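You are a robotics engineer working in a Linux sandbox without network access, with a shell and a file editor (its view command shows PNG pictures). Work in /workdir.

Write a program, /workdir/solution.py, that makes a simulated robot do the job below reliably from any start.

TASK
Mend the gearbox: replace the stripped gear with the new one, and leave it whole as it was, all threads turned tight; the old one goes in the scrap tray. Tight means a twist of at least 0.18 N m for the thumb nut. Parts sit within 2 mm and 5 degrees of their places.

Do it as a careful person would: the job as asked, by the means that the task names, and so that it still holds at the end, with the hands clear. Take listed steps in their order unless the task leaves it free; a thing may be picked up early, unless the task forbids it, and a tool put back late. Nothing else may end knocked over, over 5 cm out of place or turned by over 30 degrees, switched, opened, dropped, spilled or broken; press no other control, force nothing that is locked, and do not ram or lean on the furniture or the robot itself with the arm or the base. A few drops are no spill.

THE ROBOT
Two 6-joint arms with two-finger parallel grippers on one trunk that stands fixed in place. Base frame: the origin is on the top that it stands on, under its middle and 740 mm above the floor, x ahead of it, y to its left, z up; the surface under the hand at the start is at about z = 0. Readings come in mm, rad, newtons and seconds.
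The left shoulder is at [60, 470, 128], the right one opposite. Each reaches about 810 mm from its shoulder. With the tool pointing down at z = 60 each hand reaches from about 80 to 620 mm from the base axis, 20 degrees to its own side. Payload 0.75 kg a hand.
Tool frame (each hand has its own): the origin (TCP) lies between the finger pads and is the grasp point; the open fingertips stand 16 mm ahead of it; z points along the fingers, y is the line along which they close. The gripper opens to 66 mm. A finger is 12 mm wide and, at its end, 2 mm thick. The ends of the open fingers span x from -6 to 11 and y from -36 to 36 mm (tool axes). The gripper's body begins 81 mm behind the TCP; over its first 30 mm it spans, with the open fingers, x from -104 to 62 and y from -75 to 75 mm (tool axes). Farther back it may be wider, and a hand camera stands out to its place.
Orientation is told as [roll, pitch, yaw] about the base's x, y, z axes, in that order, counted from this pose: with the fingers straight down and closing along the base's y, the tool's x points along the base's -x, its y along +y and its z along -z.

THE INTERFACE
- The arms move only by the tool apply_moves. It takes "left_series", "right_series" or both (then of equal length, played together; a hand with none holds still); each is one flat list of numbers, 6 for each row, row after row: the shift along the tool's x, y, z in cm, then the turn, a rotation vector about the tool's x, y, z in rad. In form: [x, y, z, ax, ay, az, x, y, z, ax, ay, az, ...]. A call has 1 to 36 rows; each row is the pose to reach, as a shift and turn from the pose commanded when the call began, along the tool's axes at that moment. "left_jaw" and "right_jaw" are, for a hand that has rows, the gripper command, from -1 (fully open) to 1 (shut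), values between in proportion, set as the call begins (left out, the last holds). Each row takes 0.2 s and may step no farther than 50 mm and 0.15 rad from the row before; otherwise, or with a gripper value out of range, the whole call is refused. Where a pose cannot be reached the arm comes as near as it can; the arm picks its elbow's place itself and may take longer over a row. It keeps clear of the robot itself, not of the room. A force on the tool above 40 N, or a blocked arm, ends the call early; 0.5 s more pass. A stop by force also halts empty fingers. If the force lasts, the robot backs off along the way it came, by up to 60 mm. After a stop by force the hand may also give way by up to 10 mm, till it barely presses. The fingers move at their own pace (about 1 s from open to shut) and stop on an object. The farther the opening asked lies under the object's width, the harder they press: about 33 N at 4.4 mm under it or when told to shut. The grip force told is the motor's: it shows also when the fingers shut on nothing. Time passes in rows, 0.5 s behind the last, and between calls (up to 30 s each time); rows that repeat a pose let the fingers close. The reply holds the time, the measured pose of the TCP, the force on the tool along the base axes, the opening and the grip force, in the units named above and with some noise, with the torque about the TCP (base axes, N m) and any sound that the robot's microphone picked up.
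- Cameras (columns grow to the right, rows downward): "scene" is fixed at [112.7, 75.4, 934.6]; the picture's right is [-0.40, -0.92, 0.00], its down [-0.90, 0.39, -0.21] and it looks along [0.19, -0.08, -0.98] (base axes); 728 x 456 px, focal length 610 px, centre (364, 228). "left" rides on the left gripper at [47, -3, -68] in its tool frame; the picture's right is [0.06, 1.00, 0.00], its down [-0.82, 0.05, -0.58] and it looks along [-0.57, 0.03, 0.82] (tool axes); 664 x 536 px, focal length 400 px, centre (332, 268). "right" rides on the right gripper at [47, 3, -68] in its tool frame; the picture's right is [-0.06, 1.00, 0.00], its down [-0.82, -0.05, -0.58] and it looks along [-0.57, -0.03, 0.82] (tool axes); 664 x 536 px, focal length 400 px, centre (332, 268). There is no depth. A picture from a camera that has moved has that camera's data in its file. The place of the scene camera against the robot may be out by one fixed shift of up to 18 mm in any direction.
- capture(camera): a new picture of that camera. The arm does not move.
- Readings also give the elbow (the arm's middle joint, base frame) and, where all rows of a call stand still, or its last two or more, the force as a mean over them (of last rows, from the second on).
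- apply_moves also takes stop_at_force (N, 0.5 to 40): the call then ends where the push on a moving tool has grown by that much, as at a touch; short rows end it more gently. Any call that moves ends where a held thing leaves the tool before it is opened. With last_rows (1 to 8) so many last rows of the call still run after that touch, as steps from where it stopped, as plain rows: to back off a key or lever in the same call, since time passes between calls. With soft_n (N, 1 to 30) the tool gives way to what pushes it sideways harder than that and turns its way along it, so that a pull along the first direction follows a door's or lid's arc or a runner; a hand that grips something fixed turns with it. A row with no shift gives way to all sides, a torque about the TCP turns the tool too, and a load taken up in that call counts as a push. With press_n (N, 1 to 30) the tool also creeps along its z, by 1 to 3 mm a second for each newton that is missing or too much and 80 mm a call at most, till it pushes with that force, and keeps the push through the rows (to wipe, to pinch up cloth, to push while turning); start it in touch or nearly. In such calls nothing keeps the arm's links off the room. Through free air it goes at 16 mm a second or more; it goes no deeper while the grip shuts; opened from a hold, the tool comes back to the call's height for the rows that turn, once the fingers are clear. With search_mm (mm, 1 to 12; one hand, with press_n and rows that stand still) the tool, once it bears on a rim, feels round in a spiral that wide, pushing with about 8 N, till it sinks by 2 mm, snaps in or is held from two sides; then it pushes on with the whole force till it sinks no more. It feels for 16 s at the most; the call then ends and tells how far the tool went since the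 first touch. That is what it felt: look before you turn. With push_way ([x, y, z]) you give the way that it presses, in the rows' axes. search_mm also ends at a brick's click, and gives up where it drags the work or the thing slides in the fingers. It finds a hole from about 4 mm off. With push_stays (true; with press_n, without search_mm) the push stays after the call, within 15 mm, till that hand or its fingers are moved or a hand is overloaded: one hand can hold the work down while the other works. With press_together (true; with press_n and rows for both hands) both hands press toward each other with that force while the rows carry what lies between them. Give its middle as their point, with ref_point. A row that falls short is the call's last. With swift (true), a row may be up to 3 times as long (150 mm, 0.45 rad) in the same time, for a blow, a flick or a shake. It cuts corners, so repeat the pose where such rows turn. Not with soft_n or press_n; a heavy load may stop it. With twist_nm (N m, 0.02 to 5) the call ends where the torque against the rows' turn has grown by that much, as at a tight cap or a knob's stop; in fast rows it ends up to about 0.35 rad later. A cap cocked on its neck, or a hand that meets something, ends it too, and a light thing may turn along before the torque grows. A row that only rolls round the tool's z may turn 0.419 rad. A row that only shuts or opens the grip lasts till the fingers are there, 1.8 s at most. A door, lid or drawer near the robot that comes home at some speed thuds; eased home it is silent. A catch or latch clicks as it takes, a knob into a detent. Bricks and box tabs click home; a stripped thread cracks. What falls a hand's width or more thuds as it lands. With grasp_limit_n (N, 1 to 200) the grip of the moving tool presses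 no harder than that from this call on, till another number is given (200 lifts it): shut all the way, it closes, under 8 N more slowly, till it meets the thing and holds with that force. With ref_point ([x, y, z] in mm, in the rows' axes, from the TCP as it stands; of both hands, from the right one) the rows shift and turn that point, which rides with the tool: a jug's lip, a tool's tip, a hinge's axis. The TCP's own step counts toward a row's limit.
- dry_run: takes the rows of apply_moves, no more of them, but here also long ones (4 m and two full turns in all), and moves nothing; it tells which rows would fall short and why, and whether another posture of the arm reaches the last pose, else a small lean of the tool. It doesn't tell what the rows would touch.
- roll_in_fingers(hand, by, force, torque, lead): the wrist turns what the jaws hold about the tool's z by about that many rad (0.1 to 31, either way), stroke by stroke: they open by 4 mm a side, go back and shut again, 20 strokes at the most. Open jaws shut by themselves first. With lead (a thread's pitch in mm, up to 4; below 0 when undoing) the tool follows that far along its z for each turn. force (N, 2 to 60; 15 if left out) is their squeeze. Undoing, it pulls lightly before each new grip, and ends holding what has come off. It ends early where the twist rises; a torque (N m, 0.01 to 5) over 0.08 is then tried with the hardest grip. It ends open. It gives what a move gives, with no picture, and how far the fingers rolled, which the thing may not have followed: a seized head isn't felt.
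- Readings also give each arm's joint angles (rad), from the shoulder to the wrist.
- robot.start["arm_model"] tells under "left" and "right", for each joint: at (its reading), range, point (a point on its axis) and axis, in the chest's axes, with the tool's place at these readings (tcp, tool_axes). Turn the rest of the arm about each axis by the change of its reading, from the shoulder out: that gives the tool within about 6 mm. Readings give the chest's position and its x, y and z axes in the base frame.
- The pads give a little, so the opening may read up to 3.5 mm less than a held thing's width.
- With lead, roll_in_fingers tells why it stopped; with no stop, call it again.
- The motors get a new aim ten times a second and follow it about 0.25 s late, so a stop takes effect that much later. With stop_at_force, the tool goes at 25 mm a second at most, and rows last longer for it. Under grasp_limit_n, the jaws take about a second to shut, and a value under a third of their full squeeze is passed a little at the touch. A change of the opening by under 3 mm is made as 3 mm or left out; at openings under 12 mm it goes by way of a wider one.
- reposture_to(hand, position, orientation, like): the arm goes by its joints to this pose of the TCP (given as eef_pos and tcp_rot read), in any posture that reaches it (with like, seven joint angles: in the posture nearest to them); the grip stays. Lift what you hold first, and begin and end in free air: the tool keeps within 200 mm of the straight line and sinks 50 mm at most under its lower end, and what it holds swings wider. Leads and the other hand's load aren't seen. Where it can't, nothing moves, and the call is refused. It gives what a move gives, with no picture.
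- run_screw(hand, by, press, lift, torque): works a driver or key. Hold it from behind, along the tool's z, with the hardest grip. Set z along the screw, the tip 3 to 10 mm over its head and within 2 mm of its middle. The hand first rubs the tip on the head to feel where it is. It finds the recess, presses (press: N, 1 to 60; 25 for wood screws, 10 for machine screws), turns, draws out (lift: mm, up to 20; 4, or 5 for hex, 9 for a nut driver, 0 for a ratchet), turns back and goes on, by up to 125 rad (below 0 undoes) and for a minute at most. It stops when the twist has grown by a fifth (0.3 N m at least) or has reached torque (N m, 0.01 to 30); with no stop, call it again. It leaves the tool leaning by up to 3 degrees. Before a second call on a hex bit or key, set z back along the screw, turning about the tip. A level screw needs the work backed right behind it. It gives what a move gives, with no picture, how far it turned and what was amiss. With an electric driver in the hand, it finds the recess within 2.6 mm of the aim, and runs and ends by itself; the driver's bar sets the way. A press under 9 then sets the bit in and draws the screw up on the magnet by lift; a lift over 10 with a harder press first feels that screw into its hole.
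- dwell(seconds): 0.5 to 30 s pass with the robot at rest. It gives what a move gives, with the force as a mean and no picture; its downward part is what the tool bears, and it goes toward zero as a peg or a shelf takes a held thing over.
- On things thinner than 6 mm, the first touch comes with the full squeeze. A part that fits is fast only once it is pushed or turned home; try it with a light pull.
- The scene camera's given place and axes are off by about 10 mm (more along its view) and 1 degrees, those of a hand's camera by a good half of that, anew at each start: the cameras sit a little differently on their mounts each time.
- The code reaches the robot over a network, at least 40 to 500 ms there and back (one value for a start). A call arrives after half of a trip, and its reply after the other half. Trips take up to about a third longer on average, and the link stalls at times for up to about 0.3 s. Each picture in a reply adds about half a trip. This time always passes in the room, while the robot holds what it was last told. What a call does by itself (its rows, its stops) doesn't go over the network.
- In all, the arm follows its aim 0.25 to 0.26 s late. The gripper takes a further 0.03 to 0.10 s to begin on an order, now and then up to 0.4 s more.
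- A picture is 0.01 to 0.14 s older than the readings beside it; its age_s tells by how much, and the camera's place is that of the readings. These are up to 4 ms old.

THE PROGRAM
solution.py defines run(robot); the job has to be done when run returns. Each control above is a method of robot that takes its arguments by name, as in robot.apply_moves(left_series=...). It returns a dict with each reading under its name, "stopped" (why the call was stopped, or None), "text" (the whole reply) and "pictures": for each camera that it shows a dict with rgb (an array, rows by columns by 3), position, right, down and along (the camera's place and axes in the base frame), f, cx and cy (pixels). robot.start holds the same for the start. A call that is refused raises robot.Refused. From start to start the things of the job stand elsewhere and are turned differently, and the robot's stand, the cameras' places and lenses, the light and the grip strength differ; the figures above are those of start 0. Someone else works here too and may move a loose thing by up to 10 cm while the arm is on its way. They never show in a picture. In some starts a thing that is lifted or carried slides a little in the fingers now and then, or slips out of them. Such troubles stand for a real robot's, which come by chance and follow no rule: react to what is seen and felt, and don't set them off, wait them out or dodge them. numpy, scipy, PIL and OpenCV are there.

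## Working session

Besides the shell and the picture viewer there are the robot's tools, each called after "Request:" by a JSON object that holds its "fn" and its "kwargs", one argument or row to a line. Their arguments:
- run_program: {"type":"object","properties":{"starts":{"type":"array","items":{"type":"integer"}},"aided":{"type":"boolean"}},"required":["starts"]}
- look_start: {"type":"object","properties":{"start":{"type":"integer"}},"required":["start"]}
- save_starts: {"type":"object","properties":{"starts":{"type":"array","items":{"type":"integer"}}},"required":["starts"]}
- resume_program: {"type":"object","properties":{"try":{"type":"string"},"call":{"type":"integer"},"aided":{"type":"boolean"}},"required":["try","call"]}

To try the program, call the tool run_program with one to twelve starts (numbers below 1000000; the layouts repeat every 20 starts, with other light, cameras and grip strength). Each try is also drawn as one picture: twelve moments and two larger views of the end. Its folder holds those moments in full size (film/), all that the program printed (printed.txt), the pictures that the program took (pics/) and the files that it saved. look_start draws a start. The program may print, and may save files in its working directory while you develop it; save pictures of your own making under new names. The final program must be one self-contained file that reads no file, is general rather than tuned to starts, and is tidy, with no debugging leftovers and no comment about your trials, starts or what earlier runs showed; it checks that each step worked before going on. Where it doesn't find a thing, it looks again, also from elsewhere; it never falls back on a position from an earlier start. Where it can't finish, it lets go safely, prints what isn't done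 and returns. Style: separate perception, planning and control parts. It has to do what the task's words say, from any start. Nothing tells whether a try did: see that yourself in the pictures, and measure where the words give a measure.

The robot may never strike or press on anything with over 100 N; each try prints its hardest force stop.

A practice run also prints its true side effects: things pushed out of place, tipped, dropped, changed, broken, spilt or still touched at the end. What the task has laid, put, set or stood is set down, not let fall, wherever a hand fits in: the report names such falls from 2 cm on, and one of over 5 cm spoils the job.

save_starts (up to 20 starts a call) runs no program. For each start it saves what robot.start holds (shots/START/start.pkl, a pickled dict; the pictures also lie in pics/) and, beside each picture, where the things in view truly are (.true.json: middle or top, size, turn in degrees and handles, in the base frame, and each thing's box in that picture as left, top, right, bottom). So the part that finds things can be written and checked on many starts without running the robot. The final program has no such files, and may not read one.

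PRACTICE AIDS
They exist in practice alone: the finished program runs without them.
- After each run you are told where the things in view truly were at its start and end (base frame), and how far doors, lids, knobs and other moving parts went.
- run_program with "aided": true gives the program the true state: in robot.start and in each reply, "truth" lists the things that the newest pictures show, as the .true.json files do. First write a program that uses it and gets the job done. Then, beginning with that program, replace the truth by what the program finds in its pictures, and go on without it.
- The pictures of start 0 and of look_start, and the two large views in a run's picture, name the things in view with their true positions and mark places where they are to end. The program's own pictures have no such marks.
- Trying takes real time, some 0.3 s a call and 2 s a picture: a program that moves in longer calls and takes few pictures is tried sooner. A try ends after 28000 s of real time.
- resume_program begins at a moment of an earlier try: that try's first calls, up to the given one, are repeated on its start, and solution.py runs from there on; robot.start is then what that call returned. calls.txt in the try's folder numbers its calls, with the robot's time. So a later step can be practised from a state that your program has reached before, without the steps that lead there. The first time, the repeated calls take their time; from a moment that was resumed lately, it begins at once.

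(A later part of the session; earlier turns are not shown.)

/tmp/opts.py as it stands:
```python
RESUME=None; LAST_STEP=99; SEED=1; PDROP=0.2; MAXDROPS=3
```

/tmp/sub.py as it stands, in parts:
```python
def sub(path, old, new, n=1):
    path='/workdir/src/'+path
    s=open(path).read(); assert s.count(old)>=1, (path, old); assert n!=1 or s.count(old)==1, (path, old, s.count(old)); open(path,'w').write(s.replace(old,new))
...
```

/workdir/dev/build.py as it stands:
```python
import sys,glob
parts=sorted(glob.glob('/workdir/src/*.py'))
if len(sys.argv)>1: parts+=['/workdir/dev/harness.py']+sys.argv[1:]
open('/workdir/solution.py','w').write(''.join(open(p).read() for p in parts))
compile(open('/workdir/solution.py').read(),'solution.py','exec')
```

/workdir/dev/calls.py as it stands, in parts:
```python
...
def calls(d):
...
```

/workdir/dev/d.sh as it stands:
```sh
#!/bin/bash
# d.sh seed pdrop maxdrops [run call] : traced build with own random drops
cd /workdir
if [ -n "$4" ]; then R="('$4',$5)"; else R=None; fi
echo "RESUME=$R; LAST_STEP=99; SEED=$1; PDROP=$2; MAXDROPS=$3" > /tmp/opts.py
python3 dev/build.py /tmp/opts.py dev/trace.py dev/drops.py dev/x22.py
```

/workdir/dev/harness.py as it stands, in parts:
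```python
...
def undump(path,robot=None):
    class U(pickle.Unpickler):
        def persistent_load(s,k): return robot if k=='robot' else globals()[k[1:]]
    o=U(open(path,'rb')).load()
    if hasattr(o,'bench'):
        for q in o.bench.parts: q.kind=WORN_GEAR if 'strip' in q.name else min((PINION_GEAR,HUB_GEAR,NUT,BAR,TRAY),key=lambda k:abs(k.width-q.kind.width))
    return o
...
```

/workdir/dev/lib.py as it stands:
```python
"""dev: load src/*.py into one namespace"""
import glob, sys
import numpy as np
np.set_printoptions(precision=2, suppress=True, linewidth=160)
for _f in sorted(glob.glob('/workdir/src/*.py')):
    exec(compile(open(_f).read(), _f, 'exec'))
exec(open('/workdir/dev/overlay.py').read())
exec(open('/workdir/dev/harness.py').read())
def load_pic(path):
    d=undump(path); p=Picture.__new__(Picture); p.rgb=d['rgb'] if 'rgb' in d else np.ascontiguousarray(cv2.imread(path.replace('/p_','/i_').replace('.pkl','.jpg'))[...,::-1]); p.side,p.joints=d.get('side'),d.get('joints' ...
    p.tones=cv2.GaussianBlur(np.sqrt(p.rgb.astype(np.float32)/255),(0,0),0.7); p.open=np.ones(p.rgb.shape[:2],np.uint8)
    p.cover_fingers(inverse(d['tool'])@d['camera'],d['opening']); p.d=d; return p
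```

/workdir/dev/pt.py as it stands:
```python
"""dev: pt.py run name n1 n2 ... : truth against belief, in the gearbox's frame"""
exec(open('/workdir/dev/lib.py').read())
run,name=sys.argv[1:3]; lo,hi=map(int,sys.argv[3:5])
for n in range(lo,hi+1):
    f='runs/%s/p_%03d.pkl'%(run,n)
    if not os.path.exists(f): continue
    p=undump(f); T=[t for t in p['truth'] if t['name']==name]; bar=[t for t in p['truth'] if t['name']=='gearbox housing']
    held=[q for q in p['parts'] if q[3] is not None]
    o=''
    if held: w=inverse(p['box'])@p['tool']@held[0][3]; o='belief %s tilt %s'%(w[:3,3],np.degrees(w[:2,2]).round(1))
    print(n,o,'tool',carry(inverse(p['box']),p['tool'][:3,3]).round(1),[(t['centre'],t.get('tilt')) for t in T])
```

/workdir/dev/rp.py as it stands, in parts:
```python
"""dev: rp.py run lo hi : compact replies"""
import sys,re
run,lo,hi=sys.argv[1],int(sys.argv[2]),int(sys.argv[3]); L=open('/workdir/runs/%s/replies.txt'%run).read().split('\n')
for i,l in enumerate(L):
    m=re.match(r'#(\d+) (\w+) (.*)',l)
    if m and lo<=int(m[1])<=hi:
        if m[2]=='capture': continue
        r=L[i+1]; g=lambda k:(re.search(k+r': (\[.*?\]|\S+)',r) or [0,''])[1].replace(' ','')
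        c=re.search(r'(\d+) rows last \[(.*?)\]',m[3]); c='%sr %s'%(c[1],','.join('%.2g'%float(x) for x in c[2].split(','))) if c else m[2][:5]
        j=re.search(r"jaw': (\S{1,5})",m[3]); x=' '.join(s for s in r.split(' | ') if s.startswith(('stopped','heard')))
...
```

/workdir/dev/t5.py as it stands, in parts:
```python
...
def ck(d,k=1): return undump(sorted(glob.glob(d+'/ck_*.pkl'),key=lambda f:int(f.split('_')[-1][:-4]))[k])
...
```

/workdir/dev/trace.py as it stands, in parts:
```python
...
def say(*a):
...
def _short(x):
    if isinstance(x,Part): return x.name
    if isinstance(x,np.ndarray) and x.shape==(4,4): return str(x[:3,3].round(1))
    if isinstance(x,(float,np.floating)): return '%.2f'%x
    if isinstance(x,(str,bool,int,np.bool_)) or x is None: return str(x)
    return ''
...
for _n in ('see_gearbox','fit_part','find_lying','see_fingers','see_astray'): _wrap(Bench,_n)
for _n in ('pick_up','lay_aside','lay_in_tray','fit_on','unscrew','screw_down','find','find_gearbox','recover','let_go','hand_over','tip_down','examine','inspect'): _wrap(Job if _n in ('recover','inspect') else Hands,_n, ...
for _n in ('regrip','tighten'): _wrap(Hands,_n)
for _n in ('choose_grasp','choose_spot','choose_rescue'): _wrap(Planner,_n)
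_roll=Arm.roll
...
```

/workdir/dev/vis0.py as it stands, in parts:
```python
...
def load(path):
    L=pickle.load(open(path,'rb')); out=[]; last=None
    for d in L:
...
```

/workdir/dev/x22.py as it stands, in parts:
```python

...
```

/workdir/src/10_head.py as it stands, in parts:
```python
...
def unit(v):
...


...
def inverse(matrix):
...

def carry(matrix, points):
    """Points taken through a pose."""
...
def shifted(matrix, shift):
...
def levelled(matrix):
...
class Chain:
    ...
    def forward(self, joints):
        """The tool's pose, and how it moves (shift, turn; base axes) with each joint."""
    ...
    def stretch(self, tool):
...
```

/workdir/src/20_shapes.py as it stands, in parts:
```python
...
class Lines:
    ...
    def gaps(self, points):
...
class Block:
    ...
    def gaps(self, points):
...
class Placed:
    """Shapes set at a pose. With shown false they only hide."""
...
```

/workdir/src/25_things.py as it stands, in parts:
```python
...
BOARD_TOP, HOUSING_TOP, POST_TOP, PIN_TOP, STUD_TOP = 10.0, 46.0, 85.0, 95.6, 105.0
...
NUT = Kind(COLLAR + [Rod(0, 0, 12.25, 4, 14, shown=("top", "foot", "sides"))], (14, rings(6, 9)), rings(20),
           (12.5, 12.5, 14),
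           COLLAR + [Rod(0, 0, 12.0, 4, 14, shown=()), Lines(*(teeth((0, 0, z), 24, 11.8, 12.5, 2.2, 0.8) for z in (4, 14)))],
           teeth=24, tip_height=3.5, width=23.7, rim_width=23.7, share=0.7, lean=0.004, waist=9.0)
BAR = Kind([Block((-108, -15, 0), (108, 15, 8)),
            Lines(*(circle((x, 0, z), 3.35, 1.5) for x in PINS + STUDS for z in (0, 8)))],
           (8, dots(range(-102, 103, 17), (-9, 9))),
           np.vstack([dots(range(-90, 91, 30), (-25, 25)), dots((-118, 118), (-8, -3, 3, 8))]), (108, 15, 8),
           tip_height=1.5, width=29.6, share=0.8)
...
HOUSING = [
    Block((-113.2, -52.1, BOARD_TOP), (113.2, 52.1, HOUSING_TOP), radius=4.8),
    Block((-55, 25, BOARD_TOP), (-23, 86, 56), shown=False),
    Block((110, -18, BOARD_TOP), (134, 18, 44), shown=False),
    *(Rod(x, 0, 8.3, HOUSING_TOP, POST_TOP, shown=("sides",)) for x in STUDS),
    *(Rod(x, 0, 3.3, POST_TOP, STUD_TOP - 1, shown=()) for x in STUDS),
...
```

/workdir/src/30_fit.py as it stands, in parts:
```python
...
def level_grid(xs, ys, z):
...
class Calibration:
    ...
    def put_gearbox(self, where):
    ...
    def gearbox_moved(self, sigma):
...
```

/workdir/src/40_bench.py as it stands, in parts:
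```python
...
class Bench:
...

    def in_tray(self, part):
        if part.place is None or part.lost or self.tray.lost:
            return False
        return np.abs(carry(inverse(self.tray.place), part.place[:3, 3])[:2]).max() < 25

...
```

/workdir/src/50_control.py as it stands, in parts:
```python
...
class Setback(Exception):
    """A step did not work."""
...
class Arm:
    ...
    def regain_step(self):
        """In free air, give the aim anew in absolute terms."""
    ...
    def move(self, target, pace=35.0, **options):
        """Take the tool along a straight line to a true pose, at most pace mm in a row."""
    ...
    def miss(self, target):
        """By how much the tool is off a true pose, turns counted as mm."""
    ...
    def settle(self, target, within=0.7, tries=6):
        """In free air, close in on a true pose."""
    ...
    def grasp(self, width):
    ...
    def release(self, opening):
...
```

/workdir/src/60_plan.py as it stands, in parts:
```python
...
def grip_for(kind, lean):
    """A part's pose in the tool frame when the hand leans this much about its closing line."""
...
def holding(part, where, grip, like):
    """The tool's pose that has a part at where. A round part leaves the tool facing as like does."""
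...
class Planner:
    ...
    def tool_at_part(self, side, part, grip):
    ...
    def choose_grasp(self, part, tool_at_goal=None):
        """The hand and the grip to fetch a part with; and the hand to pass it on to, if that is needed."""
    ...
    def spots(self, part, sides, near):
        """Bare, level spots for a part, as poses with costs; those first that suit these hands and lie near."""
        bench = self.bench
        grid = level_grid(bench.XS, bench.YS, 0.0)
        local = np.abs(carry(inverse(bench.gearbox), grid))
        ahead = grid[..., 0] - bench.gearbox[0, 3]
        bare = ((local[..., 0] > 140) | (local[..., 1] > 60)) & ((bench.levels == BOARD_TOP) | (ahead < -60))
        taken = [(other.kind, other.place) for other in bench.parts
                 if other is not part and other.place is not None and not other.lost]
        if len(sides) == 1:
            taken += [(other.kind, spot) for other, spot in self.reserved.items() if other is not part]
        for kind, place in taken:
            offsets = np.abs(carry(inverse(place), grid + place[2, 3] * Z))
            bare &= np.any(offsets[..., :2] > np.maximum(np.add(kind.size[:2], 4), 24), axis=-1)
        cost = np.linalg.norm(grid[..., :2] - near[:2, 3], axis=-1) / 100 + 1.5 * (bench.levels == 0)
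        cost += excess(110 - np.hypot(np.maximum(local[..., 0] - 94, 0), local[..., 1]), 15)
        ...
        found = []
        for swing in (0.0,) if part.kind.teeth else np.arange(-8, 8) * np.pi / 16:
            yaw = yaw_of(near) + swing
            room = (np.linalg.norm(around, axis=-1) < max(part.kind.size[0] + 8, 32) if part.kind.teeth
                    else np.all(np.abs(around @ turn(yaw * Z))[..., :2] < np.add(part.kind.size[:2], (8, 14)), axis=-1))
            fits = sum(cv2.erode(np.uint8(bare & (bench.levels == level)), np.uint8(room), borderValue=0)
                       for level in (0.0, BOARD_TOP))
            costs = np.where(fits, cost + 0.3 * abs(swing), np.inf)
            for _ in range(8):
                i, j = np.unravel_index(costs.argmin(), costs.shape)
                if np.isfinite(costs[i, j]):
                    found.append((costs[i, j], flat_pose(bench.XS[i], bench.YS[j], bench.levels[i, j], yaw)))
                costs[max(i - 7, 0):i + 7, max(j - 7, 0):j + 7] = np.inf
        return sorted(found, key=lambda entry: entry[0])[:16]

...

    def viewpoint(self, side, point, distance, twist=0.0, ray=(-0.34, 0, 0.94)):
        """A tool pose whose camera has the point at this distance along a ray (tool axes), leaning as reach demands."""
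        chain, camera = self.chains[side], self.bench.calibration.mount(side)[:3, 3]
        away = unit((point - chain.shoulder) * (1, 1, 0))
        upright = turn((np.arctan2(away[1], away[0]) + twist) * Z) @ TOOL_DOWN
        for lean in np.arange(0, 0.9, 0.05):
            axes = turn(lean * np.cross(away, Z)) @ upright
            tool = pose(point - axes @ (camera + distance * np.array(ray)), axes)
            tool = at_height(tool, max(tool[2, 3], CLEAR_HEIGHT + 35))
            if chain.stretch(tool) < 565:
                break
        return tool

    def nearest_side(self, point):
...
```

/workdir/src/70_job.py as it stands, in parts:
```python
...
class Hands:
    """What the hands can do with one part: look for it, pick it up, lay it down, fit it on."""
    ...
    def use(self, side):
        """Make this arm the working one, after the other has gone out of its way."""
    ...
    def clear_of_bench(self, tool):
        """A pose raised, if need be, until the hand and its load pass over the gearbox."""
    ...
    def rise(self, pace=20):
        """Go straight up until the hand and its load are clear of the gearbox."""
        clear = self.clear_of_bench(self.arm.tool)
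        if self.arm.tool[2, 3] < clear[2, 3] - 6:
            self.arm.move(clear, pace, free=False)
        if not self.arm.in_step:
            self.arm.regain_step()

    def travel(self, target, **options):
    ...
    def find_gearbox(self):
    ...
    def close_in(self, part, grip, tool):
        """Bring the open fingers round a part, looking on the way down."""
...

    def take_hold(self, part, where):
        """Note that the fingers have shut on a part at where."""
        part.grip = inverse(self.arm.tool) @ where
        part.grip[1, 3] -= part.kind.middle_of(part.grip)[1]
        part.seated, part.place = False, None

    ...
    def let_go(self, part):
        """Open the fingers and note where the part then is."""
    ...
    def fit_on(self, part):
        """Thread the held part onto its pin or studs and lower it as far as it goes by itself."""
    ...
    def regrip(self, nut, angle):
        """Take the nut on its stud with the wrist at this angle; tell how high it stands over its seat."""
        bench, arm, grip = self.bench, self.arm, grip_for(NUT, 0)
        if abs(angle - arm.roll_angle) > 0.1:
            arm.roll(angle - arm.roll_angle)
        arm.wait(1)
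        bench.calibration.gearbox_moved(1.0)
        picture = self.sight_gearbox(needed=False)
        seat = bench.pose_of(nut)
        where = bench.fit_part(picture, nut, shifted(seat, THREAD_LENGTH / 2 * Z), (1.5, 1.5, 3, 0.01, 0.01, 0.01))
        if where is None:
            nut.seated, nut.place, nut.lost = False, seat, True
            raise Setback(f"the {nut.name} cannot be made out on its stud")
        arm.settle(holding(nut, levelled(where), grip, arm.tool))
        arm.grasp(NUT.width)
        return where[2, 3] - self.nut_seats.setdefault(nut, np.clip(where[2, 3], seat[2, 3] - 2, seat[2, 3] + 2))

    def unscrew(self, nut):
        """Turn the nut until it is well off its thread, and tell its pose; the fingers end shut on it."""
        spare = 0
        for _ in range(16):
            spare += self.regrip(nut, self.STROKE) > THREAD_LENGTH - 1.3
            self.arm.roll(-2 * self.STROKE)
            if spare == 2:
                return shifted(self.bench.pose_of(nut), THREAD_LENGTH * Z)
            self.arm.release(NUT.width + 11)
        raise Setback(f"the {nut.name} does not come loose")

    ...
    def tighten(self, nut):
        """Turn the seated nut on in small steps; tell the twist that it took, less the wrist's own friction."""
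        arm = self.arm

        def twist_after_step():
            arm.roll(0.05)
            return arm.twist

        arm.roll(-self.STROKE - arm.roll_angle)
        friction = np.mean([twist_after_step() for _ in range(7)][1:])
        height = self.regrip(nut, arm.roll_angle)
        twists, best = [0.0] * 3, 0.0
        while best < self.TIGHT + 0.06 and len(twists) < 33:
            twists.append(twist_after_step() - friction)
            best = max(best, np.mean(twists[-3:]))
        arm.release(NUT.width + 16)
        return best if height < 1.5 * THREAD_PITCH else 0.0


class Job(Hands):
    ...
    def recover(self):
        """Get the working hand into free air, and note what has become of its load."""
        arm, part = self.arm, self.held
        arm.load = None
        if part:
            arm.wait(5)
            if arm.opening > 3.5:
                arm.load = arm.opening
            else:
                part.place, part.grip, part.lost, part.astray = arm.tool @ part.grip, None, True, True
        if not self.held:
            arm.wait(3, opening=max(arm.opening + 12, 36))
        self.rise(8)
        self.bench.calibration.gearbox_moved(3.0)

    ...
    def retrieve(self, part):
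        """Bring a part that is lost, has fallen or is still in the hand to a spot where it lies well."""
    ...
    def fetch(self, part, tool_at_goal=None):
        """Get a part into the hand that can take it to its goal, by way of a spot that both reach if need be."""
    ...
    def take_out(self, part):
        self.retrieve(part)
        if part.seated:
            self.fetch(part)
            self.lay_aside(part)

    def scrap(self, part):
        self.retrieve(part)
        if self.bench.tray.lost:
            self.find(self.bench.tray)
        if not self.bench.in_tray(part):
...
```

View /tmp/m2.png

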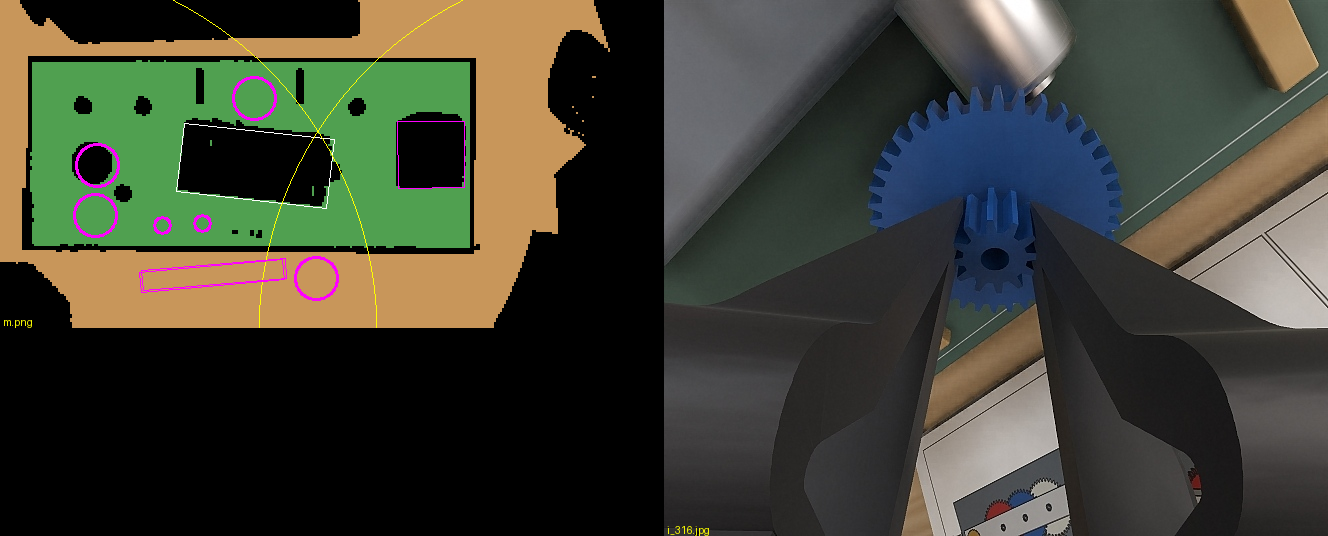

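```bash
cd /workdir; grep -a "STEP 12" runs/037_start199/trace.txt; awk '/STEP 12/{f=1} f' runs/037_start199/trace.txt | grep -a "DROP\|FOUND\|!!\|> \|choose\|regrip\|settle\|roll" | head -40 | cut -c1-170; echo; grep -a "STEP\|DROP\|FOUND\|!!\|hand_over\|tip_down" runs/037_start195/trace.txt | cut -c1-150;  python3 dev/pt.py 037_start195 "gearbox housing" 0 2000 | awk '{k=$2 $3 $4 $5 $6; if (k!=p) print; p=k}' | head -20
```

```text
#780 t1277 == STEP 12 put_in right nut CK
#780 t1277   choose_grasp right nut  = right [ 0.   0.  19.5] None
#780 t1277 > pick_up right nut right [ 0.   0.  19.5]
#792 t1301   settle 4 0.65 stretch 470
#793 t1302   settle 0 0.74 stretch 470
#796 t1306 > fit_on right nut
#805 t1319   settle 6 5.64 stretch 593
#812 t1326   settle 6 4.74 stretch 594
#815 t1329 > let_go right nut
#817 t1332 > screw_down right nut
#826 t1342   settle 6 2.45 stretch 589
#833 t1350   settle 6 4.17 stretch 589
#834 t1352   regrip right nut -2.90 = 5.95
#835 t1357   roll -2.90 -> 2.89 True twist 0.08
#846 t1371   settle 6 33.09 stretch 592
#853 t1379   settle 6 4.96 stretch 592
#854 t1381 !! regrip the fingers closed to 0.0 mm, not to 23.7 mm
#854 t1381 > recover
#856 t1385 !! choose_grasp the right nut is out of reach
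#856 t1385 > recover
#858 t1389 !! choose_grasp the right nut is out of reach
#858 t1389 > recover
#860 t1392 !! choose_grasp the right nut is out of reach
#860 t1392 > recover
#862 t1396 !! choose_grasp the right nut is out of reach
#862 t1396 > recover
#864 t1398 !! choose_grasp the right nut is out of reach
#864 t1398 > recover
#866 t1402 !! choose_grasp the right nut is out of reach
#866 t1402 > recover

#1 t2 == STEP 0 survey CK
#31 t79 == STEP 1 take_out left nut CK
#140 t259 == STEP 2 take_out right nut CK
#234 t416 == STEP 3 take_out bar CK
#259 t454 == STEP 4 take_out red gear CK
#275 t481 DROP red gear from [129.   6. 118.]
#275 t481 !! lay_aside the part slipped out of the fingers
#290 t519 FOUND red gear [179.  15.  25.] 145  TRUE [184.  11.  24.] 145
#302 t550 > hand_over red gear
#332 t607 == STEP 5 take_out blue gear CK
#345 t630 DROP blue gear from [ 1. -0. 81.]
#345 t630 !! pick_up the part slipped out of the fingers
#347 t634 !! recover the part slipped out of the fingers
#364 t679 FOUND blue gear [ 0.  0. 65.] 0 seated TRUE [ 4. -2. 65.] 0
#390 t723 == STEP 6 scrap stripped gear CK
#430 t800 DROP stripped gear from [136. -99. 132.]
#430 t800 !! lay_in_tray the part slipped out of the fingers
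#445 t836 FOUND stripped gear [138. -97.  21.] 0  TRUE [ 142. -101.   20.] 0
#499 t929 == STEP 7 put_in new gear CK
#529 t976 == STEP 8 put_in blue gear CK
#560 t1028 == STEP 9 put_in red gear CK
#612 t1115 == STEP 10 put_in bar CK
#659 t1184 == STEP 11 put_in left nut CK
#789 t1396 == STEP 12 put_in right nut CK
#924 t1607 == STEP 13 g CK
6  tool [107.2 -46.  290.3] [([395.0, -9.0, 58.0], 0)]
8  tool [287.    9.4 297. ] [([395.0, -9.0, 58.0], 0)]
10  tool [ 76.3  -6.6 232.5] [([395.0, -9.0, 58.0], 0)]
12  tool [ 69.1  20.7 185.6] [([395.0, -9.0, 58.0], 0)]
14  tool [ 69.2 -22.1 182.1] [([395.0, -9.0, 58.0], 0)]
16  tool [ 69.8 -13.4 167.2] [([395.0, -9.0, 58.0], 0)]
19  tool [ -62.4 -165.3  295.8] [([395.0, -9.0, 58.0], 0)]
21  tool [-220.9 -264.9  298.5] [([395.0, -9.0, 58.0], 0)]
23  tool [-36.5 -54.7 237.4] [([395.0, -9.0, 58.0], 0)]
25  tool [-47.4 -27.4 188.8] [([395.0, -9.0, 58.0], 0)]
27  tool [-74.6 -12.  180.8] [([395.0, -9.0, 58.0], 0)]
30  tool [-64.5 -11.1 169.6] [([395.0, -9.0, 58.0], 0)]
34  tool [-94.3  -0.4 172.1] [([395.0, -9.0, 58.0], 0)]
36  tool [-94.1   0.1 138.7] [([395.0, -9.0, 58.0], 0)]
46  tool [-95.1  -1.2 111.9] [([395.0, -9.0, 58.0], 0)]
58  tool [-95.   -0.9 113.6] [([395.0, -9.0, 58.0], 0)]
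67  tool [-94.1  -0.1 114.1] [([395.0, -9.0, 58.0], 0)]
75  tool [-94.4  -1.3 114.4] [([395.0, -9.0, 58.0], 0)]
89  tool [-93.1   1.3 119.3] [([395.0, -9.0, 58.0], 0)]
101  tool [-93.9   1.  116.7] [([395.0, -9.0, 58.0], 0)]
```

```bash
cd /workdir; python3 dev/rp.py 037_start199 797 854 1 | cut -c1-210; python3 dev/pt.py 037_start195 "gearbox housing" 0 2000 | awk -F'\\[\\(' '{ if ($2!=p) print; p=$2}' | head; python3 dev/pt.py 037_start199 "gearbox housing" 0 2000 | awk -F'\\[\\(' '{ if ($2!=p) print; p=$2}' | head -12
```

```text
797 11r -3.3,-9.8,0.47,-0.014,0.005,0.36  [362.2,-17.5,143.4] F [-6.1,-7.9,-2.3] T [0.05,-0.03,0.05] w 23.5 q6 -0.564 
799 4r -0.008,-0.23,1.7,0.0011,0.0069,0.0086  [364.1,-15.6,131.4] F [-0.4,-0.5,0.8] T [-0.05,0.05,0.02] w 23.5 q6 -0.557 
800 3r -0.16,0.07,-0.012,0.0087,-0.012,-0.01  [365.2,-14.8,122.1] F [6.0,8.3,4.2] T [-0.1,0.25,-0.01] w 23.5 q6 -0.557 
801 3r 0.06,0.054,0.51,-0.015,0.021,-0.0015  [365.3,-14.6,122.3] F [-3.0,-4.1,-3.1] T [0.16,-0.25,0.0] w 23.5 q6 -0.557 
802 3r -0.0027,0.018,-0.52,0.0076,-0.012,0.0014  [365.1,-15.0,122.4] F [-2.2,-2.9,-2.7] T [0.05,-0.09,-0.02] w 23.5 q6 -0.557 
803 3r 0.0028,-0.0054,-0.0006,-0.00084,-0.00084,1e-05  [365.1,-15.0,122.6] F [-1.7,-3.6,-2.0] T [0.08,-0.1,-0.05] w 23.5 q6 -0.557 
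804 3r 0.00022,0.00017,0.00011,-5e-05,8e-05,1e-05  [365.2,-14.7,122.4] F [-3.1,-3.0,-3.0] T [0.1,-0.11,-0.03] w 23.5 q6 -0.557 
805 3r -0.0024,0.0086,0.0016,-0.00074,0.0012,-2e-05  [365.2,-14.7,122.6] F [-3.0,-2.8,-2.9] T [0.06,-0.08,-0.05] w 23.5 q6 -0.557 
807 3r -0.016,-0.01,-0.0048,0.00049,-0.00079,1e-05  [365.2,-14.8,122.7] F [-1.4,-1.5,-1.3] T [0.04,-0.05,-0.01] w 23.5 q6 -0.557 
808 3r 0.0024,-0.0052,-0.00054,0.00019,-0.00031,1e-05  [365.3,-15.1,124.0] F [-4.3,-6.3,-3.1] T [0.02,-0.08,-0.05] w 23.5 q6 -0.557 
809 3r -0.022,0.039,0.00018,-0.0038,-0.0021,-0.0014  [365.3,-15.1,124.1] F [-5.5,-6.1,-3.5] T [0.09,-0.1,-0.06] w 23.5 q6 -0.557 
810 3r -0.008,0.013,7e-05,-0.00069,-0.00037,-0.00011  [365.3,-15.2,124.2] F [-2.4,-1.9,-1.4] T [0.03,-0.03,0.03] w 23.5 q6 -0.557 
811 3r -0.0065,0.0093,-0.00057,-0.00053,-0.00076,-0.00012  [365.3,-15.1,124.2] F [-2.1,-2.0,-1.1] T [0.02,-0.06,0.01] w 23.5 q6 -0.557 
812 3r -0.0048,0.0096,0.0006,-0.00044,0.00022,-4e-05  [365.4,-15.1,124.3] F [-1.1,-1.8,-0.8] T [0.02,-0.07,-0.01] w 23.5 q6 -0.557 
813 5r -0.0032,0.024,2.4,-0.005,0.03,-0.0029  [365.3,-14.3,122.1] F [-4.2,-6.5,12.3] T [-0.1,0.11,0.01] w 23.5 q6 -0.557 
815 2r -0.0017,-0.013,-0.32,0.00087,-0.0025,0.00034  [365.3,-14.2,122.1] F [-1.6,-2.6,12.6] T [-0.04,0.21,0.07] w 23.5 q6 -0.557 
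816 1r 0.091,-0.047,-0.89,0.0062,-0.017,0.004  [365.3,-14.3,122.1] F [3.4,4.3,10.3] T [-0.15,0.15,-0.03] w 23.5 q6 -0.557 
817 3r 0,0,0,0,0,0 j-0.19 [365.3,-14.2,122.3] F [-2.2,-2.7,-0.7] T [0.01,-0.06,-0.01] w 39.6 q6 -0.557 
818 6r 0,0,0,0,0,-2.3  [365.4,-14.9,115.4] F [1.0,1.7,1.2] T [-0.04,0.04,-0.03] w 39.6 q6 -2.896 
819 1r 0,0,0,0,0,0  [365.3,-14.6,114.6] F [1.9,4.0,1.6] T [-0.08,0.02,-0.05] w 39.6 q6 -2.899 
821 3r -0.1,0.13,-0.17,-0.0047,-0.0031,0.00095  [364.8,-15.4,114.6] F [1.6,3.2,1.0] T [0.06,0.03,-0.08] w 39.6 q6 -2.899 
822 3r -0.1,0.025,-0.63,0.0042,0.018,0.0011  [364.4,-16.8,112.8] F [6.8,10.0,1.3] T [-0.04,0.02,-0.03] w 39.6 q6 -2.901 
823 3r 0.26,-0.1,0.1,0.0028,-0.00014,-0.0019  [364.9,-16.1,117.3] F [-3.5,-4.7,-2.9] T [0.06,-0.05,0.01] w 39.6 q6 -2.899 
824 3r 0.00045,0.0015,0.00052,-0.0003,-0.00038,0.00024  [365.0,-16.0,117.5] F [-3.2,-4.4,-2.6] T [0.07,-0.02,-0.03] w 39.6 q6 -2.899 
825 3r 0.12,-0.031,-0.22,0.0016,0.0066,-0.00015  [366.5,-13.8,120.5] F [0.8,1.9,0.8] T [-0.03,0.0,-0.06] w 39.6 q6 -2.899 
826 3r 0.053,-0.015,-0.098,0.0013,0.0041,-6e-05  [366.4,-14.0,120.7] F [-2.7,-3.7,-1.2] T [0.02,-0.1,-0.05] w 39.6 q6 -2.899 
827 1r 0.14,-0.023,0.43,0.0015,0.0057,0.00033  [367.7,-11.8,119.5] F [3.0,5.6,2.1] T [-0.03,0.07,0.03] w 39.6 q6 -2.901 
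828 3r 0.12,-0.055,-0.38,0.0021,0.0082,-0.00054  [368.5,-11.3,118.3] F [1.6,2.7,0.2] T [0.05,-0.04,-0.03] w 39.6 q6 -2.901 
829 3r -0.19,0.072,-0.6,0.001,0.0053,-0.00013  [367.8,-12.6,120.9] F [6.4,8.2,1.6] T [0.04,-0.04,-0.02] w 39.6 q6 -2.901 
830 3r -0.029,-0.041,1.1,0.00024,-0.017,0.00016  [367.2,-12.5,118.6] F [3.9,5.6,1.7] T [-0.09,0.02,0.01] w 39.6 q6 -2.901 
831 3r 0.22,-0.036,-0.36,-0.00045,0.014,-5e-05  [367.3,-12.3,118.7] F [-0.1,-0.8,-0.5] T [-0.02,0.06,-0.01] w 39.6 q6 -2.901 
832 3r 0.028,-0.011,-0.053,0.00017,0.0007,-4e-05  [367.4,-12.2,118.9] F [-2.3,-4.1,-1.3] T [0.01,-0.02,-0.03] w 39.6 q6 -2.901 
833 3r 0.024,-0.0043,-0.044,0.00018,0.00076,-2e-05  [368.5,-11.0,123.4] F [-4.8,-8.5,-2.3] T [0.04,0.0,-0.05] w 39.6 q6 -2.901 
834 4r 0,0,0,0,0,0 j1.0} [369.8,-12.4,123.5] F [-4.4,-5.7,0.7] T [0.01,-0.09,-0.04] w 22.1 q6 -2.901 
835 15r 0,0,0.15,0,0,-0.48  [370.8,-10.0,122.7] F [4.4,4.9,4.5] T [-0.12,-0.13,0.07] w 21.8 q6 2.887 
836 1r 0.34,0.25,0.11,-0.0071,0.022,-0.011  [370.9,-9.9,122.7] F [-1.5,-3.3,3.9] T [-0.2,0.02,0.0] w 21.8 q6 2.894 
837 3r 0,0,0,0,0,0 j-0.05 [370.5,-10.2,122.8] F [-3.7,-4.6,-1.3] T [0.04,-0.03,-0.01] w 34.8 q6 2.894 
838 15r 0,0,0,0,0,0.49  [346.9,6.2,124.6] F [-7.4,0.0,0.2] T [-0.02,0.05,-0.1] w 34.1 q6 -2.894 
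839 1r 0,0,0,0,0,0  [347.0,6.1,124.6] F [-8.2,-1.0,-0.7] T [0.02,-0.02,-0.06] w 34.1 q6 -2.901 
841 3r -0.24,0.69,0.8,-0.0092,-0.057,-0.044  [346.9,5.5,124.5] F [-9.3,-2.0,5.5] T [0.03,-0.19,-0.05] w 33.6 q6 -2.958 
842 3r -0.16,0.042,0.82,-0.0031,-0.017,0.0064  [346.9,5.4,124.4] F [-8.3,1.3,10.1] T [-0.01,-0.24,0.1] w 33.6 q6 -2.958 
843 3r 0.00073,0.0056,0.24,-0.00066,-0.0036,-1e-05  [346.9,5.4,124.4] F [-5.2,6.3,14.9] T [-0.16,-0.23,0.04] w 33.6 q6 -2.958 
844 3r 0.00012,0.004,0.16,-0.00054,-0.0029,7e-05  [347.1,5.6,124.3] F [-5.1,8.4,16.3] T [-0.22,-0.25,-0.04] w 33.6 q6 -2.957 
845 3r 0.0013,0.0048,0.21,-0.00047,-0.0026,0.0014  [347.1,5.7,124.3] F [-7.5,2.6,15.3] T [-0.1,-0.36,-0.02] w 33.6 q6 -2.957 
846 3r -0.00062,0.0035,0.14,-0.00054,-0.0029,0.00016  [347.2,5.8,124.3] F [-9.7,-1.2,14.7] T [-0.14,-0.32,-0.01] w 33.6 q6 -2.957 
847 1r -0.24,-3.5,-1.6,0.033,0.05,-0.058  [347.7,9.3,121.2] F [1.3,0.8,3.2] T [-0.06,-0.04,0.01] w 34.8 q6 -2.957 
848 3r 0.14,0.0024,-0.41,-0.0053,0.0087,-0.0007  [347.8,10.5,119.7] F [2.1,4.5,4.5] T [-0.1,0.02,0.01] w 34.8 q6 -2.957 
849 3r -0.11,0.042,-1.1,0.013,0.018,0.0013  [346.8,9.2,119.5] F [6.1,9.6,1.3] T [0.01,-0.05,0.03] w 34.8 q6 -2.957 
850 3r 0.21,0.0094,0.92,-0.016,-0.007,-0.0023  [346.9,9.4,119.5] F [-4.9,-4.2,-1.3] T [0.08,0.0,0.04] w 34.8 q6 -2.955 
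851 3r 0.11,-0.028,-0.2,0.00096,0.0057,-0.00022  [348.6,9.6,122.4] F [-6.7,-9.2,-2.5] T [0.06,0.01,-0.03] w 34.8 q6 -2.955 
852 3r 0.079,0.08,-0.11,0.015,0.0015,0.0056  [349.3,10.1,122.6] F [-3.7,-5.3,-1.8] T [-0.06,-0.04,-0.02] w 34.8 q6 -2.955 
853 3r -0.28,-0.076,-0.88,-0.0034,0.0075,-0.00083  [349.4,10.0,122.5] F [5.2,7.1,0.2] T [0.0,0.03,0.04] w 34.8 q6 -2.953 
854 4r 0,0,0,0,0,0 j1.0} [348.9,9.2,121.6] F [6.3,9.8,1.0] T [-0.03,0.07,0.0] w 0.0 q6 -2.953 
6  tool [107.2 -46.  290.3] [([395.0, -9.0, 58.0], 0)]
115  tool [-93.9   0.4 118.6] [([395.0, -8.0, 58.0], 0)]
123  tool [-93.7   0.5 120.4] [([395.0, -9.0, 58.0], 0)]
220  tool [ 94.1  -0.1 117.4] [([395.0, -9.0, 57.0], 0)]
225 belief [ 94.51   0.33 118.95] tilt [-0.6 -0.1] tool [ 94.7   0.2 137.7] [([395.0, -9.0, 58.0], 0)]
353  tool [-37.8 -65.5 214.3] [([389.0, -15.0, 58.0], 0)]
6  tool [110.3 -48.2 299.8] [([379.0, 74.0, 58.0], 0)]
54  tool [-93.4   0.6 112.8] [([380.0, 74.0, 58.0], 0)]
95  tool [-94.7  -0.2 117. ] [([379.0, 74.0, 58.0], 0)]
814 belief [94.28 -0.21 99.22] tilt [0.5 0.1] tool [ 93.2  -0.3 118.6] [([379.0, 74.0, 57.0], 0)]
820  tool [ 93.2  -0.4 111. ] [([379.0, 74.0, 58.0], 0)]
840  tool [ 71.9 -19.  121.4] [([383.0, 75.0, 58.0], 0)]
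```

```bash
cd /workdir; cat > /tmp/a.py <<'EOF'
import json,glob,numpy as np,pickle
for s in range(20):
    T={}
    for f in glob.glob('/workdir/shots/%d/**/*.true.json'%s,recursive=True):
        j=json.load(open(f)); j=j['things'] if isinstance(j,dict) and 'things' in j else j
        for t in j:
            if t['name']=='thumb nut': T[tuple(np.round(t['centre'][:2],-1))]=t['centre']
    st=pickle.load(open('/workdir/shots/%d/start.pkl'%s,'rb'))
    sh={k:np.array(st['arm_model'][k]['point'][1])+st['chest position'] for k in ('left','right')}
    print(s,[ (np.round(c[:2]).tolist(),[int(np.linalg.norm(np.array([c[0],c[1],313])-sh[k])) for k in sh]) for c in T.values()], sh['right'].round(0))
EOF
python3 /tmp/a.py; for r in runs/036_* runs/037_*; do echo -n "${r: -3}:"; awk '/> unscrew|> screw_down/{f=1} /> lay_aside|STEP/{f=0} f' $r/trace.txt | grep -a "settle [1-9]" | awk '{if($7>m)m=$7; if($7>565){n++; s+=$5; if($5>w)w=$5}} END{printf "%d(%.1f,%.1f) ", m, n?s/n:0, w}'; done
```

```text
0 [([328.0, 141.0], [462, 692]), ([296.0, -45.0], [595, 520])] [  60. -470.  128.]
1 [([285.0, 155.0], [429, 689]), ([316.0, -30.0], [591, 541])] [  60. -470.  128.]
2 [([319.0, 187.0], [425, 729]), ([299.0, 0.0], [558, 558])] [  60. -470.  128.]
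3 [([334.0, 154.0], [457, 706]), ([319.0, -33.0], [595, 540])] [  60. -470.  128.]
4 [([386.0, 88.0], [535, 672]), ([348.0, -96.0], [661, 507])] [  60. -470.  128.]
5 [([286.0, 171.0], [418, 704]), ([239.0, -12.0], [546, 525])] [  60. -470.  128.]
6 [([326.0, 187.0], [430, 732]), ([337.0, -1.0], [576, 575])] [  60. -470.  128.]
7 [([307.0, 167.0], [432, 707]), ([319.0, -21.0], [585, 550])] [  60. -470.  128.]
8 [([374.0, 131.0], [497, 702]), ([397.0, -55.0], [650, 565])] [  60. -470.  128.]
9 [([352.0, -15.0], [595, 571]), ([274.0, -186.0], [714, 400])] [  60. -470.  128.]
10 [([380.0, 156.0], [484, 727]), ([345.0, -29.0], [603, 556])] [  60. -470.  128.]
11 [([250.0, 71.0], [479, 602]), ([244.0, -117.0], [642, 438])] [  60. -470.  128.]
12 [([297.0, 149.0], [439, 688]), ([317.0, -38.0], [598, 535])] [  60. -470.  128.]
13 [([287.0, 129.0], [449, 666]), ([285.0, -59.0], [604, 503])] [  60. -470.  128.]
14 [([295.0, 98.0], [477, 641]), ([337.0, -86.0], [648, 508])] [  60. -470.  128.]
15 [([427.0, 92.0], [558, 696]), ([342.0, -76.0], [641, 518])] [  60. -470.  128.]
16 [([346.0, 124.0], [485, 684]), ([379.0, -61.0], [646, 550])] [  60. -470.  128.]
17 [([367.0, 134.0], [491, 702]), ([309.0, -44.0], [600, 527])] [  60. -470.  128.]
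18 [([320.0, 15.0], [555, 580]), ([291.0, -171.0], [705, 420])] [  60. -470.  128.]
19 [([366.0, 179.0], [460, 740]), ([361.0, -9.0], [595, 580])] [  60. -470.  128.]
160:517(0.0,0.0) 161:546(0.0,0.0) 164:536(0.0,0.0) 166:577(0.7,1.4) 168:564(0.0,0.0) 169:575(0.5,0.8) 173:557(0.0,0.0) 174:512(0.0,0.0) 175:559(0.0,0.0) 177:526(0.0,0.0) 178:556(0.0,0.0) 179:589(0.7,1.4) 180:517(0.0,0.0) 182:560(0.0,0.0) 183:543(0.0,0.0) 185:527(0.0,0.0) 187:553(0.0,0.0) 190:560(0.0,0.0) 191:478(0.0,0.0) 192:537(0.0,0.0) 195:560(0.0,0.0) 196:548(0.0,0.0) 197:526(0.0,0.0) 199:592(4.5,33.1) 
```

```bash
cd /workdir; cat > /tmp/a.py <<'EOF'
exec(open('/workdir/dev/lib.py').read())
for r in ('036_start179','037_start199','036_start166','036_start169','036_start168','037_start182','036_start175','036_start178'):
    best=[]
    for f in glob.glob('/workdir/runs/%s/p_*.pkl'%r):
        d=undump(f); loc=carry(inverse(d['box']),d['tool'][:3,3])
        if abs(abs(loc[0])-94)<4 and abs(loc[1])<4 and loc[2]<125:
            ch=d['cal'].chains[d['side']]; own=d['cal'].state[d['cal'].slots[d['side']]]
            best.append((ch.stretch(d['tool']),ch.stretch(ch.forward(d['joints'])[0]),ch.stretch(shifted(d['tool'],-own[6:9])),d['joints'][2],*own[6:9],*np.degrees(own[:3])))
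    best=np.array(best); best=best[best[:,0]>best[:,0].max()-10]; print(r,np.median(best,0).round(1))
EOF
python3 /tmp/a.py; cat src/20_shapes.py | grep -n -A12 "def gaps" | head -60
```

```text
036_start179 [587.8 584.5 585.4   0.7   0.3   2.3   1.3   0.4   0.9  -0.7]
037_start199 [589.1 585.8 586.    0.7   0.3   2.7   2.2   0.4   0.6  -0.1]
036_start166 [575.9 576.2 576.8   0.8   0.3  -1.1  -0.8  -0.2  -0.1  -0.4]
036_start169 [574.4 577.5 577.6   0.8  -0.6  -3.2  -1.4  -0.5  -0.4   0. ]
036_start168 [562.  562.7 563.    1.    0.9  -2.6   1.   -1.1   0.2  -0.2]
037_start182 [559.4 561.1 561.4   1.   -0.7   1.9  -0.4  -0.2   0.1  -0.1]
036_start175 [558.2 554.3 555.3   1.    0.8  -2.4   2.    0.6   0.6  -0.5]
036_start178 [554.1 554.7 555.7   1.   -1.3   1.3   0.2   0.7   0.4  -0.5]
60:    def gaps(self, points):
61-        return np.full(len(points), np.inf)
62-
63-
64-class Faces(Lines):
65-    """The edges of the underside or those of the top, as the eye is below or above a height."""
66-
67-    def __init__(self, under, over, height):
68-        self.under, self.over, self.height = under, over, height
69-
70-    def edges(self, eye):
71-        return (self.over if eye[2] > self.height else self.under).edges(eye)
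72-
--
107:    def gaps(self, points):
108-        return np.maximum(self.low - points, points - self.high).max(1)
109-
110-
111-class Rod:
112-    """An upright cylinder. shown names its edges that can be seen: top, foot, sides."""
113-
114-    def __init__(self, x, y, radius, bottom, top, shown=("top", "sides")):
115-        self.middle, self.radius = np.array([x, y, 0.0]), radius
116-        self.bottom, self.top, self.shown = bottom, top, shown
117-
118-    def edges(self, eye):
119-        found = []
--
141:    def gaps(self, points):
142-        x, y, z = (points - self.middle).T
143-        return np.maximum(np.hypot(x, y) - self.radius, np.maximum(self.bottom - z, z - self.top))
144-
145-
146-class Placed:
147-    """Shapes set at a pose. With shown false they only hide."""
148-
149-    def __init__(self, shapes, where, shown=True):
150-        self.shapes, self.where, self.back, self.shown = shapes, where, inverse(where), shown
151-
152-    def edges(self, eye):
153-        if not self.shown:
--
162:    def gaps(self, points):
163-        points = carry(self.back, points)
164-        return np.min([shape.gaps(points) for shape in self.shapes], axis=0)
165-
```

```bash
cd /workdir; cat > /tmp/e.py <<'EOF'
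exec(open('/workdir/dev/sub.py').read())
sub('60_plan.py','''        bare = ((local[..., 0] > 140) | (local[..., 1] > 60)) & ((bench.levels == BOARD_TOP) | (ahead < -60))
''','''        bare = (bench.housing_gaps() > 7) & ((bench.levels == BOARD_TOP) | (ahead < -60))
''')
sub('60_plan.py','for _ in range(8):\n                i, j','for _ in range(16):\n                i, j')
sub('60_plan.py','''    def viewpoint(self''','''    def choose_slide(self):
        """The slide over bare board that the gearbox needs to bring its farther nut within easy reach, if any."""
        bench, needs = self.bench, []
        for nut in bench.nuts:
            tool = bench.gearbox @ nut.seat @ inverse(grip_for(NUT, 0))
            chain = self.chains[self.nearest_side(tool[:3, 3])]
            needs.append((chain.stretch(tool) - 550, unit((chain.shoulder - tool[:3, 3]) * (1, 1, 0))))
        need, way = max(needs, key=lambda entry: entry[0])
        unknown = (bench.housing_gaps() > 12) & (bench.levels != BOARD_TOP)
        slides = (length * way for length in np.arange(min(need, 35), 10, -5) if need > 18)
        return next((slide for slide in slides if np.sum(unknown & (bench.housing_gaps(slide) < 6)) < 8), None)

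    def viewpoint(self''')
sub('40_bench.py','''    def in_tray(self, part):''','''    def housing_gaps(self, slide=0.0):
        """How far each cell of the ground map is from the housing."""
        grid = level_grid(self.XS, self.YS, 2 * BOARD_TOP)
        return Placed(HOUSING, shifted(self.gearbox, slide)).gaps(grid.reshape(-1, 3)).reshape(self.levels.shape)

    def in_tray(self, part):''')
sub('70_job.py','''        clear = self.clear_of_bench(self.arm.tool)
        if self.arm.tool[2, 3] < clear[2, 3] - 6:
            self.arm.move(clear, pace, free=False)
        if not self.arm.in_step:
            self.arm.regain_step()
''','''        arm, part = self.arm, self.held
        if not arm.in_step:
            arm.regain_step()
        start, clear = arm.tool, self.clear_of_bench(arm.tool)
        if start[2, 3] < clear[2, 3] - 6:
            arm.move(clear, pace, free=False)
        if part and arm.tool[2, 3] < clear[2, 3] - 12:
            arm.move(start, 5, free=False)
            self.let_go(part)
            part.lost = part.astray = True
            raise Setback(f"the {part.name} is caught")
''')
sub('70_job.py','''        arm, part = self.arm, self.held
        if not arm.in_step:
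            arm.regain_step()
        start, clear = arm.tool, self.clear_of_bench(arm.tool)
        if start[2, 3] < clear[2, 3] - 6:
            arm.move(clear, pace, free=False)
''','''        arm, part = self.arm, self.held
        start, clear = arm.tool, self.clear_of_bench(arm.tool)
        if start[2, 3] < clear[2, 3] - 6:
            arm.move(clear, pace, free=False)
        if not arm.in_step:
            arm.regain_step()
''')
sub('70_job.py','''            if arm.opening > 3.5:''','''            if arm.opening > 8.5:       # more than a pin''')
sub('70_job.py','''    def take_hold(self, part, where):''','''    def reach_for(self, part):
        """Bring the open fingers of the hand that suits best round a part."""
        side, grip, _ = self.planner.choose_grasp(part)
        self.use(side)
        self.close_in(part, grip, self.planner.tool_at_part(side, part, grip)[1])

    def draw_near(self):
        """Slide the gearbox a little, by its bar, if a nut is at the end of the arms' reach."""
        bench, slide = self.bench, self.planner.choose_slide()
        if slide is None:
            return
        self.reach_for(bench.bar)
        self.arm.grasp(BAR.width)
        start = self.arm.tool
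        try:
            self.arm.move(shifted(start, slide + 4 * unit(slide)), 3, free=False)
            self.arm.release(BAR.width + 20)
        finally:
            bench.calibration.put_gearbox(self.arm.tool @ inverse(start) @ bench.gearbox)
            bench.calibration.gearbox_moved(5.0)
        self.find_gearbox()

    def take_hold(self, part, where):''')
sub('70_job.py','''        self.retrieve(part)
        if part.seated:
            self.fetch(part)
''','''        self.retrieve(part)
        if part.seated:
            if part.kind is NUT:
                self.draw_near()
            self.fetch(part)
''')
sub('70_job.py','''        self.retrieve(part)
        if not part.seated:
            self.fetch(part, self.planner.tool_at_seat)
            self.fit_on(part)
        elif part.kind is NUT:
            side, grip, _ = self.planner.choose_grasp(part)
            self.use(side)
            self.close_in(part, grip, self.planner.tool_at_part(side, part, grip)[1])
''','''        self.retrieve(part)
        if part.kind is NUT:
            self.draw_near()
        if not part.seated:
            self.fetch(part, self.planner.tool_at_seat)
            self.fit_on(part)
        elif part.kind is NUT:
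            self.reach_for(part)
''')
sub('70_job.py','''        arm.settle(holding(nut, levelled(where), grip, arm.tool))
        arm.grasp(NUT.width)
''','''        target = holding(nut, levelled(where), grip, arm.tool)
        arm.settle(target)
        if arm.miss(target) > 3:
            raise Setback(f"the fingers did not get round the {nut.name}")
        arm.grasp(NUT.width)
''')
s=open('/workdir/src/70_job.py').read().replace('NUT.width + 11','NUT.width + 16'); open('/workdir/src/70_job.py','w').write(s)
EOF
python3 /tmp/e.py; sed -i "s/'find_gearbox','recover'/'find_gearbox','draw_near','recover'/; s/'choose_rescue')/'choose_rescue','choose_slide')/" dev/trace.py; sed -i 's/    if isinstance(x,(float,np.floating)): return/    if isinstance(x,np.ndarray) and x.shape==(3,): return str(x.round(1))\n&/' dev/trace.py; dev/d.sh 2 0.2 3; cat > /tmp/a.py <<'EOF'
exec(open('/workdir/dev/t5.py').read().split("if __name__")[0])
for d in sorted(glob.glob('/workdir/runs/03[67]_*')):
    job=ck(d); print(d[-3:],job.planner.choose_slide(),end='; ')
EOF
python3 /tmp/a.py; python3 dev/t4.py runs/036_start16[69] runs/036_start179 runs/037_start182 | cut -c1-250
cat > /tmp/a.py <<'EOF'
exec(open('/workdir/dev/calls.py').read().split("if __name__")[0])
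R=[]
for d in sorted(glob.glob('/workdir/runs/03[67]_*')):
    C=calls(d)
    for i,c in enumerate(C[1:],1):
        if c['last'][2]<-1.2 and 10<c['w']<31 and c['jaw'] is None and abs(c['last'][3:]).max()<.1 and abs(c['last'][0])<.4*abs(c['last'][2]) and c['pos'][2]>100: R.append((int(d[-3:]),c['n'],c['pos'][2],c['w']))
R=np.array(R); print(len(R)); print(R[np.argsort(R[:,2])[:12]])
EOF
python3 /tmp/a.py
```

```text
160 None; 161 None; 164 None; 166 [-12.99 -21.92   0.  ]; 168 None; 169 [-12.8  -20.24   0.  ]; 173 None; 174 None; 175 None; 177 None; 178 None; 179 [-19.53 -29.04   0.  ]; 180 None; 182 None; 183 None; 185 None; 187 None; 190 None; 191 None; 192 None; 195 None; 196 None; 197 None; 199 [-19.56 -29.02   0.  ]; 166 4.0s lefN:L>(355,291) rigN:R!6>(250,-66) bar:L>(226,219) red:L>(136,153t) blu:L>(133,75t) str:L>(220,3) str:R new:L blu:L red:L bar:L~0.15!2 lefN:L rigN:R>!6
169 4.6s lefN:R!6>(349,-255) rigN:R>(244,-282) bar:R>(148,-141t) red:R>(136,12t) blu:R>(238,-348) str:R new:L~0.07>(226,3) new:R blu:R red:R bar:R~0.15!2 lefN:R>!6 rigN:R
179 3.7s lefN:L>(394,288) rigN:R!12>(280,-66) bar:L>(199,153t) red:L>(343,333) blu:L>(274,363) str:L>(169,0t) str:R new:L~0.06 blu:L red:L bar:L~0.15!2 lefN:L rigN:R>!12
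182 3.7s lefN:L>(232,249) rigN:R>(232,-84) bar:L>(145,159t) red:L>(235,333) blu:L>(346,255) str:L>(142,3t) str:R new:L~0.03 blu:L red:L bar:L~0.15!2 lefN:L rigN:R
388
[[192.  533.  103.5  29.4]
 [160.  514.  104.1  29.6]
 [195.  343.  106.3  16. ]
 [175.  543.  107.   29.7]
 [168.  525.  107.3  29.6]
 [190.  438.  120.5  15.8]
 [168.  556.  121.7  23.8]
 [199.  467.  121.8  15.6]
 [180.  593.  122.2  17.4]
 [197.  418.  122.5  15.8]
 [160.  463.  122.8  17.8]
 [196.  441.  122.9  15.9]]
```

```bash
cd /workdir; cat >> dev/trace.py <<'EOF'
_rise=Hands.rise
def _rise2(h,*a):
    z=h.arm.tool[2,3]; _rise(h,*a); d=h.clear_of_bench(h.arm.tool)[2,3]-h.arm.tool[2,3]
    if d>6.01: say('RISE short %.1f from %.0f'%(d,z))
Hands.rise=_rise2
EOF
dev/d.sh 2 0.2 3
```

```text
(no output)
```

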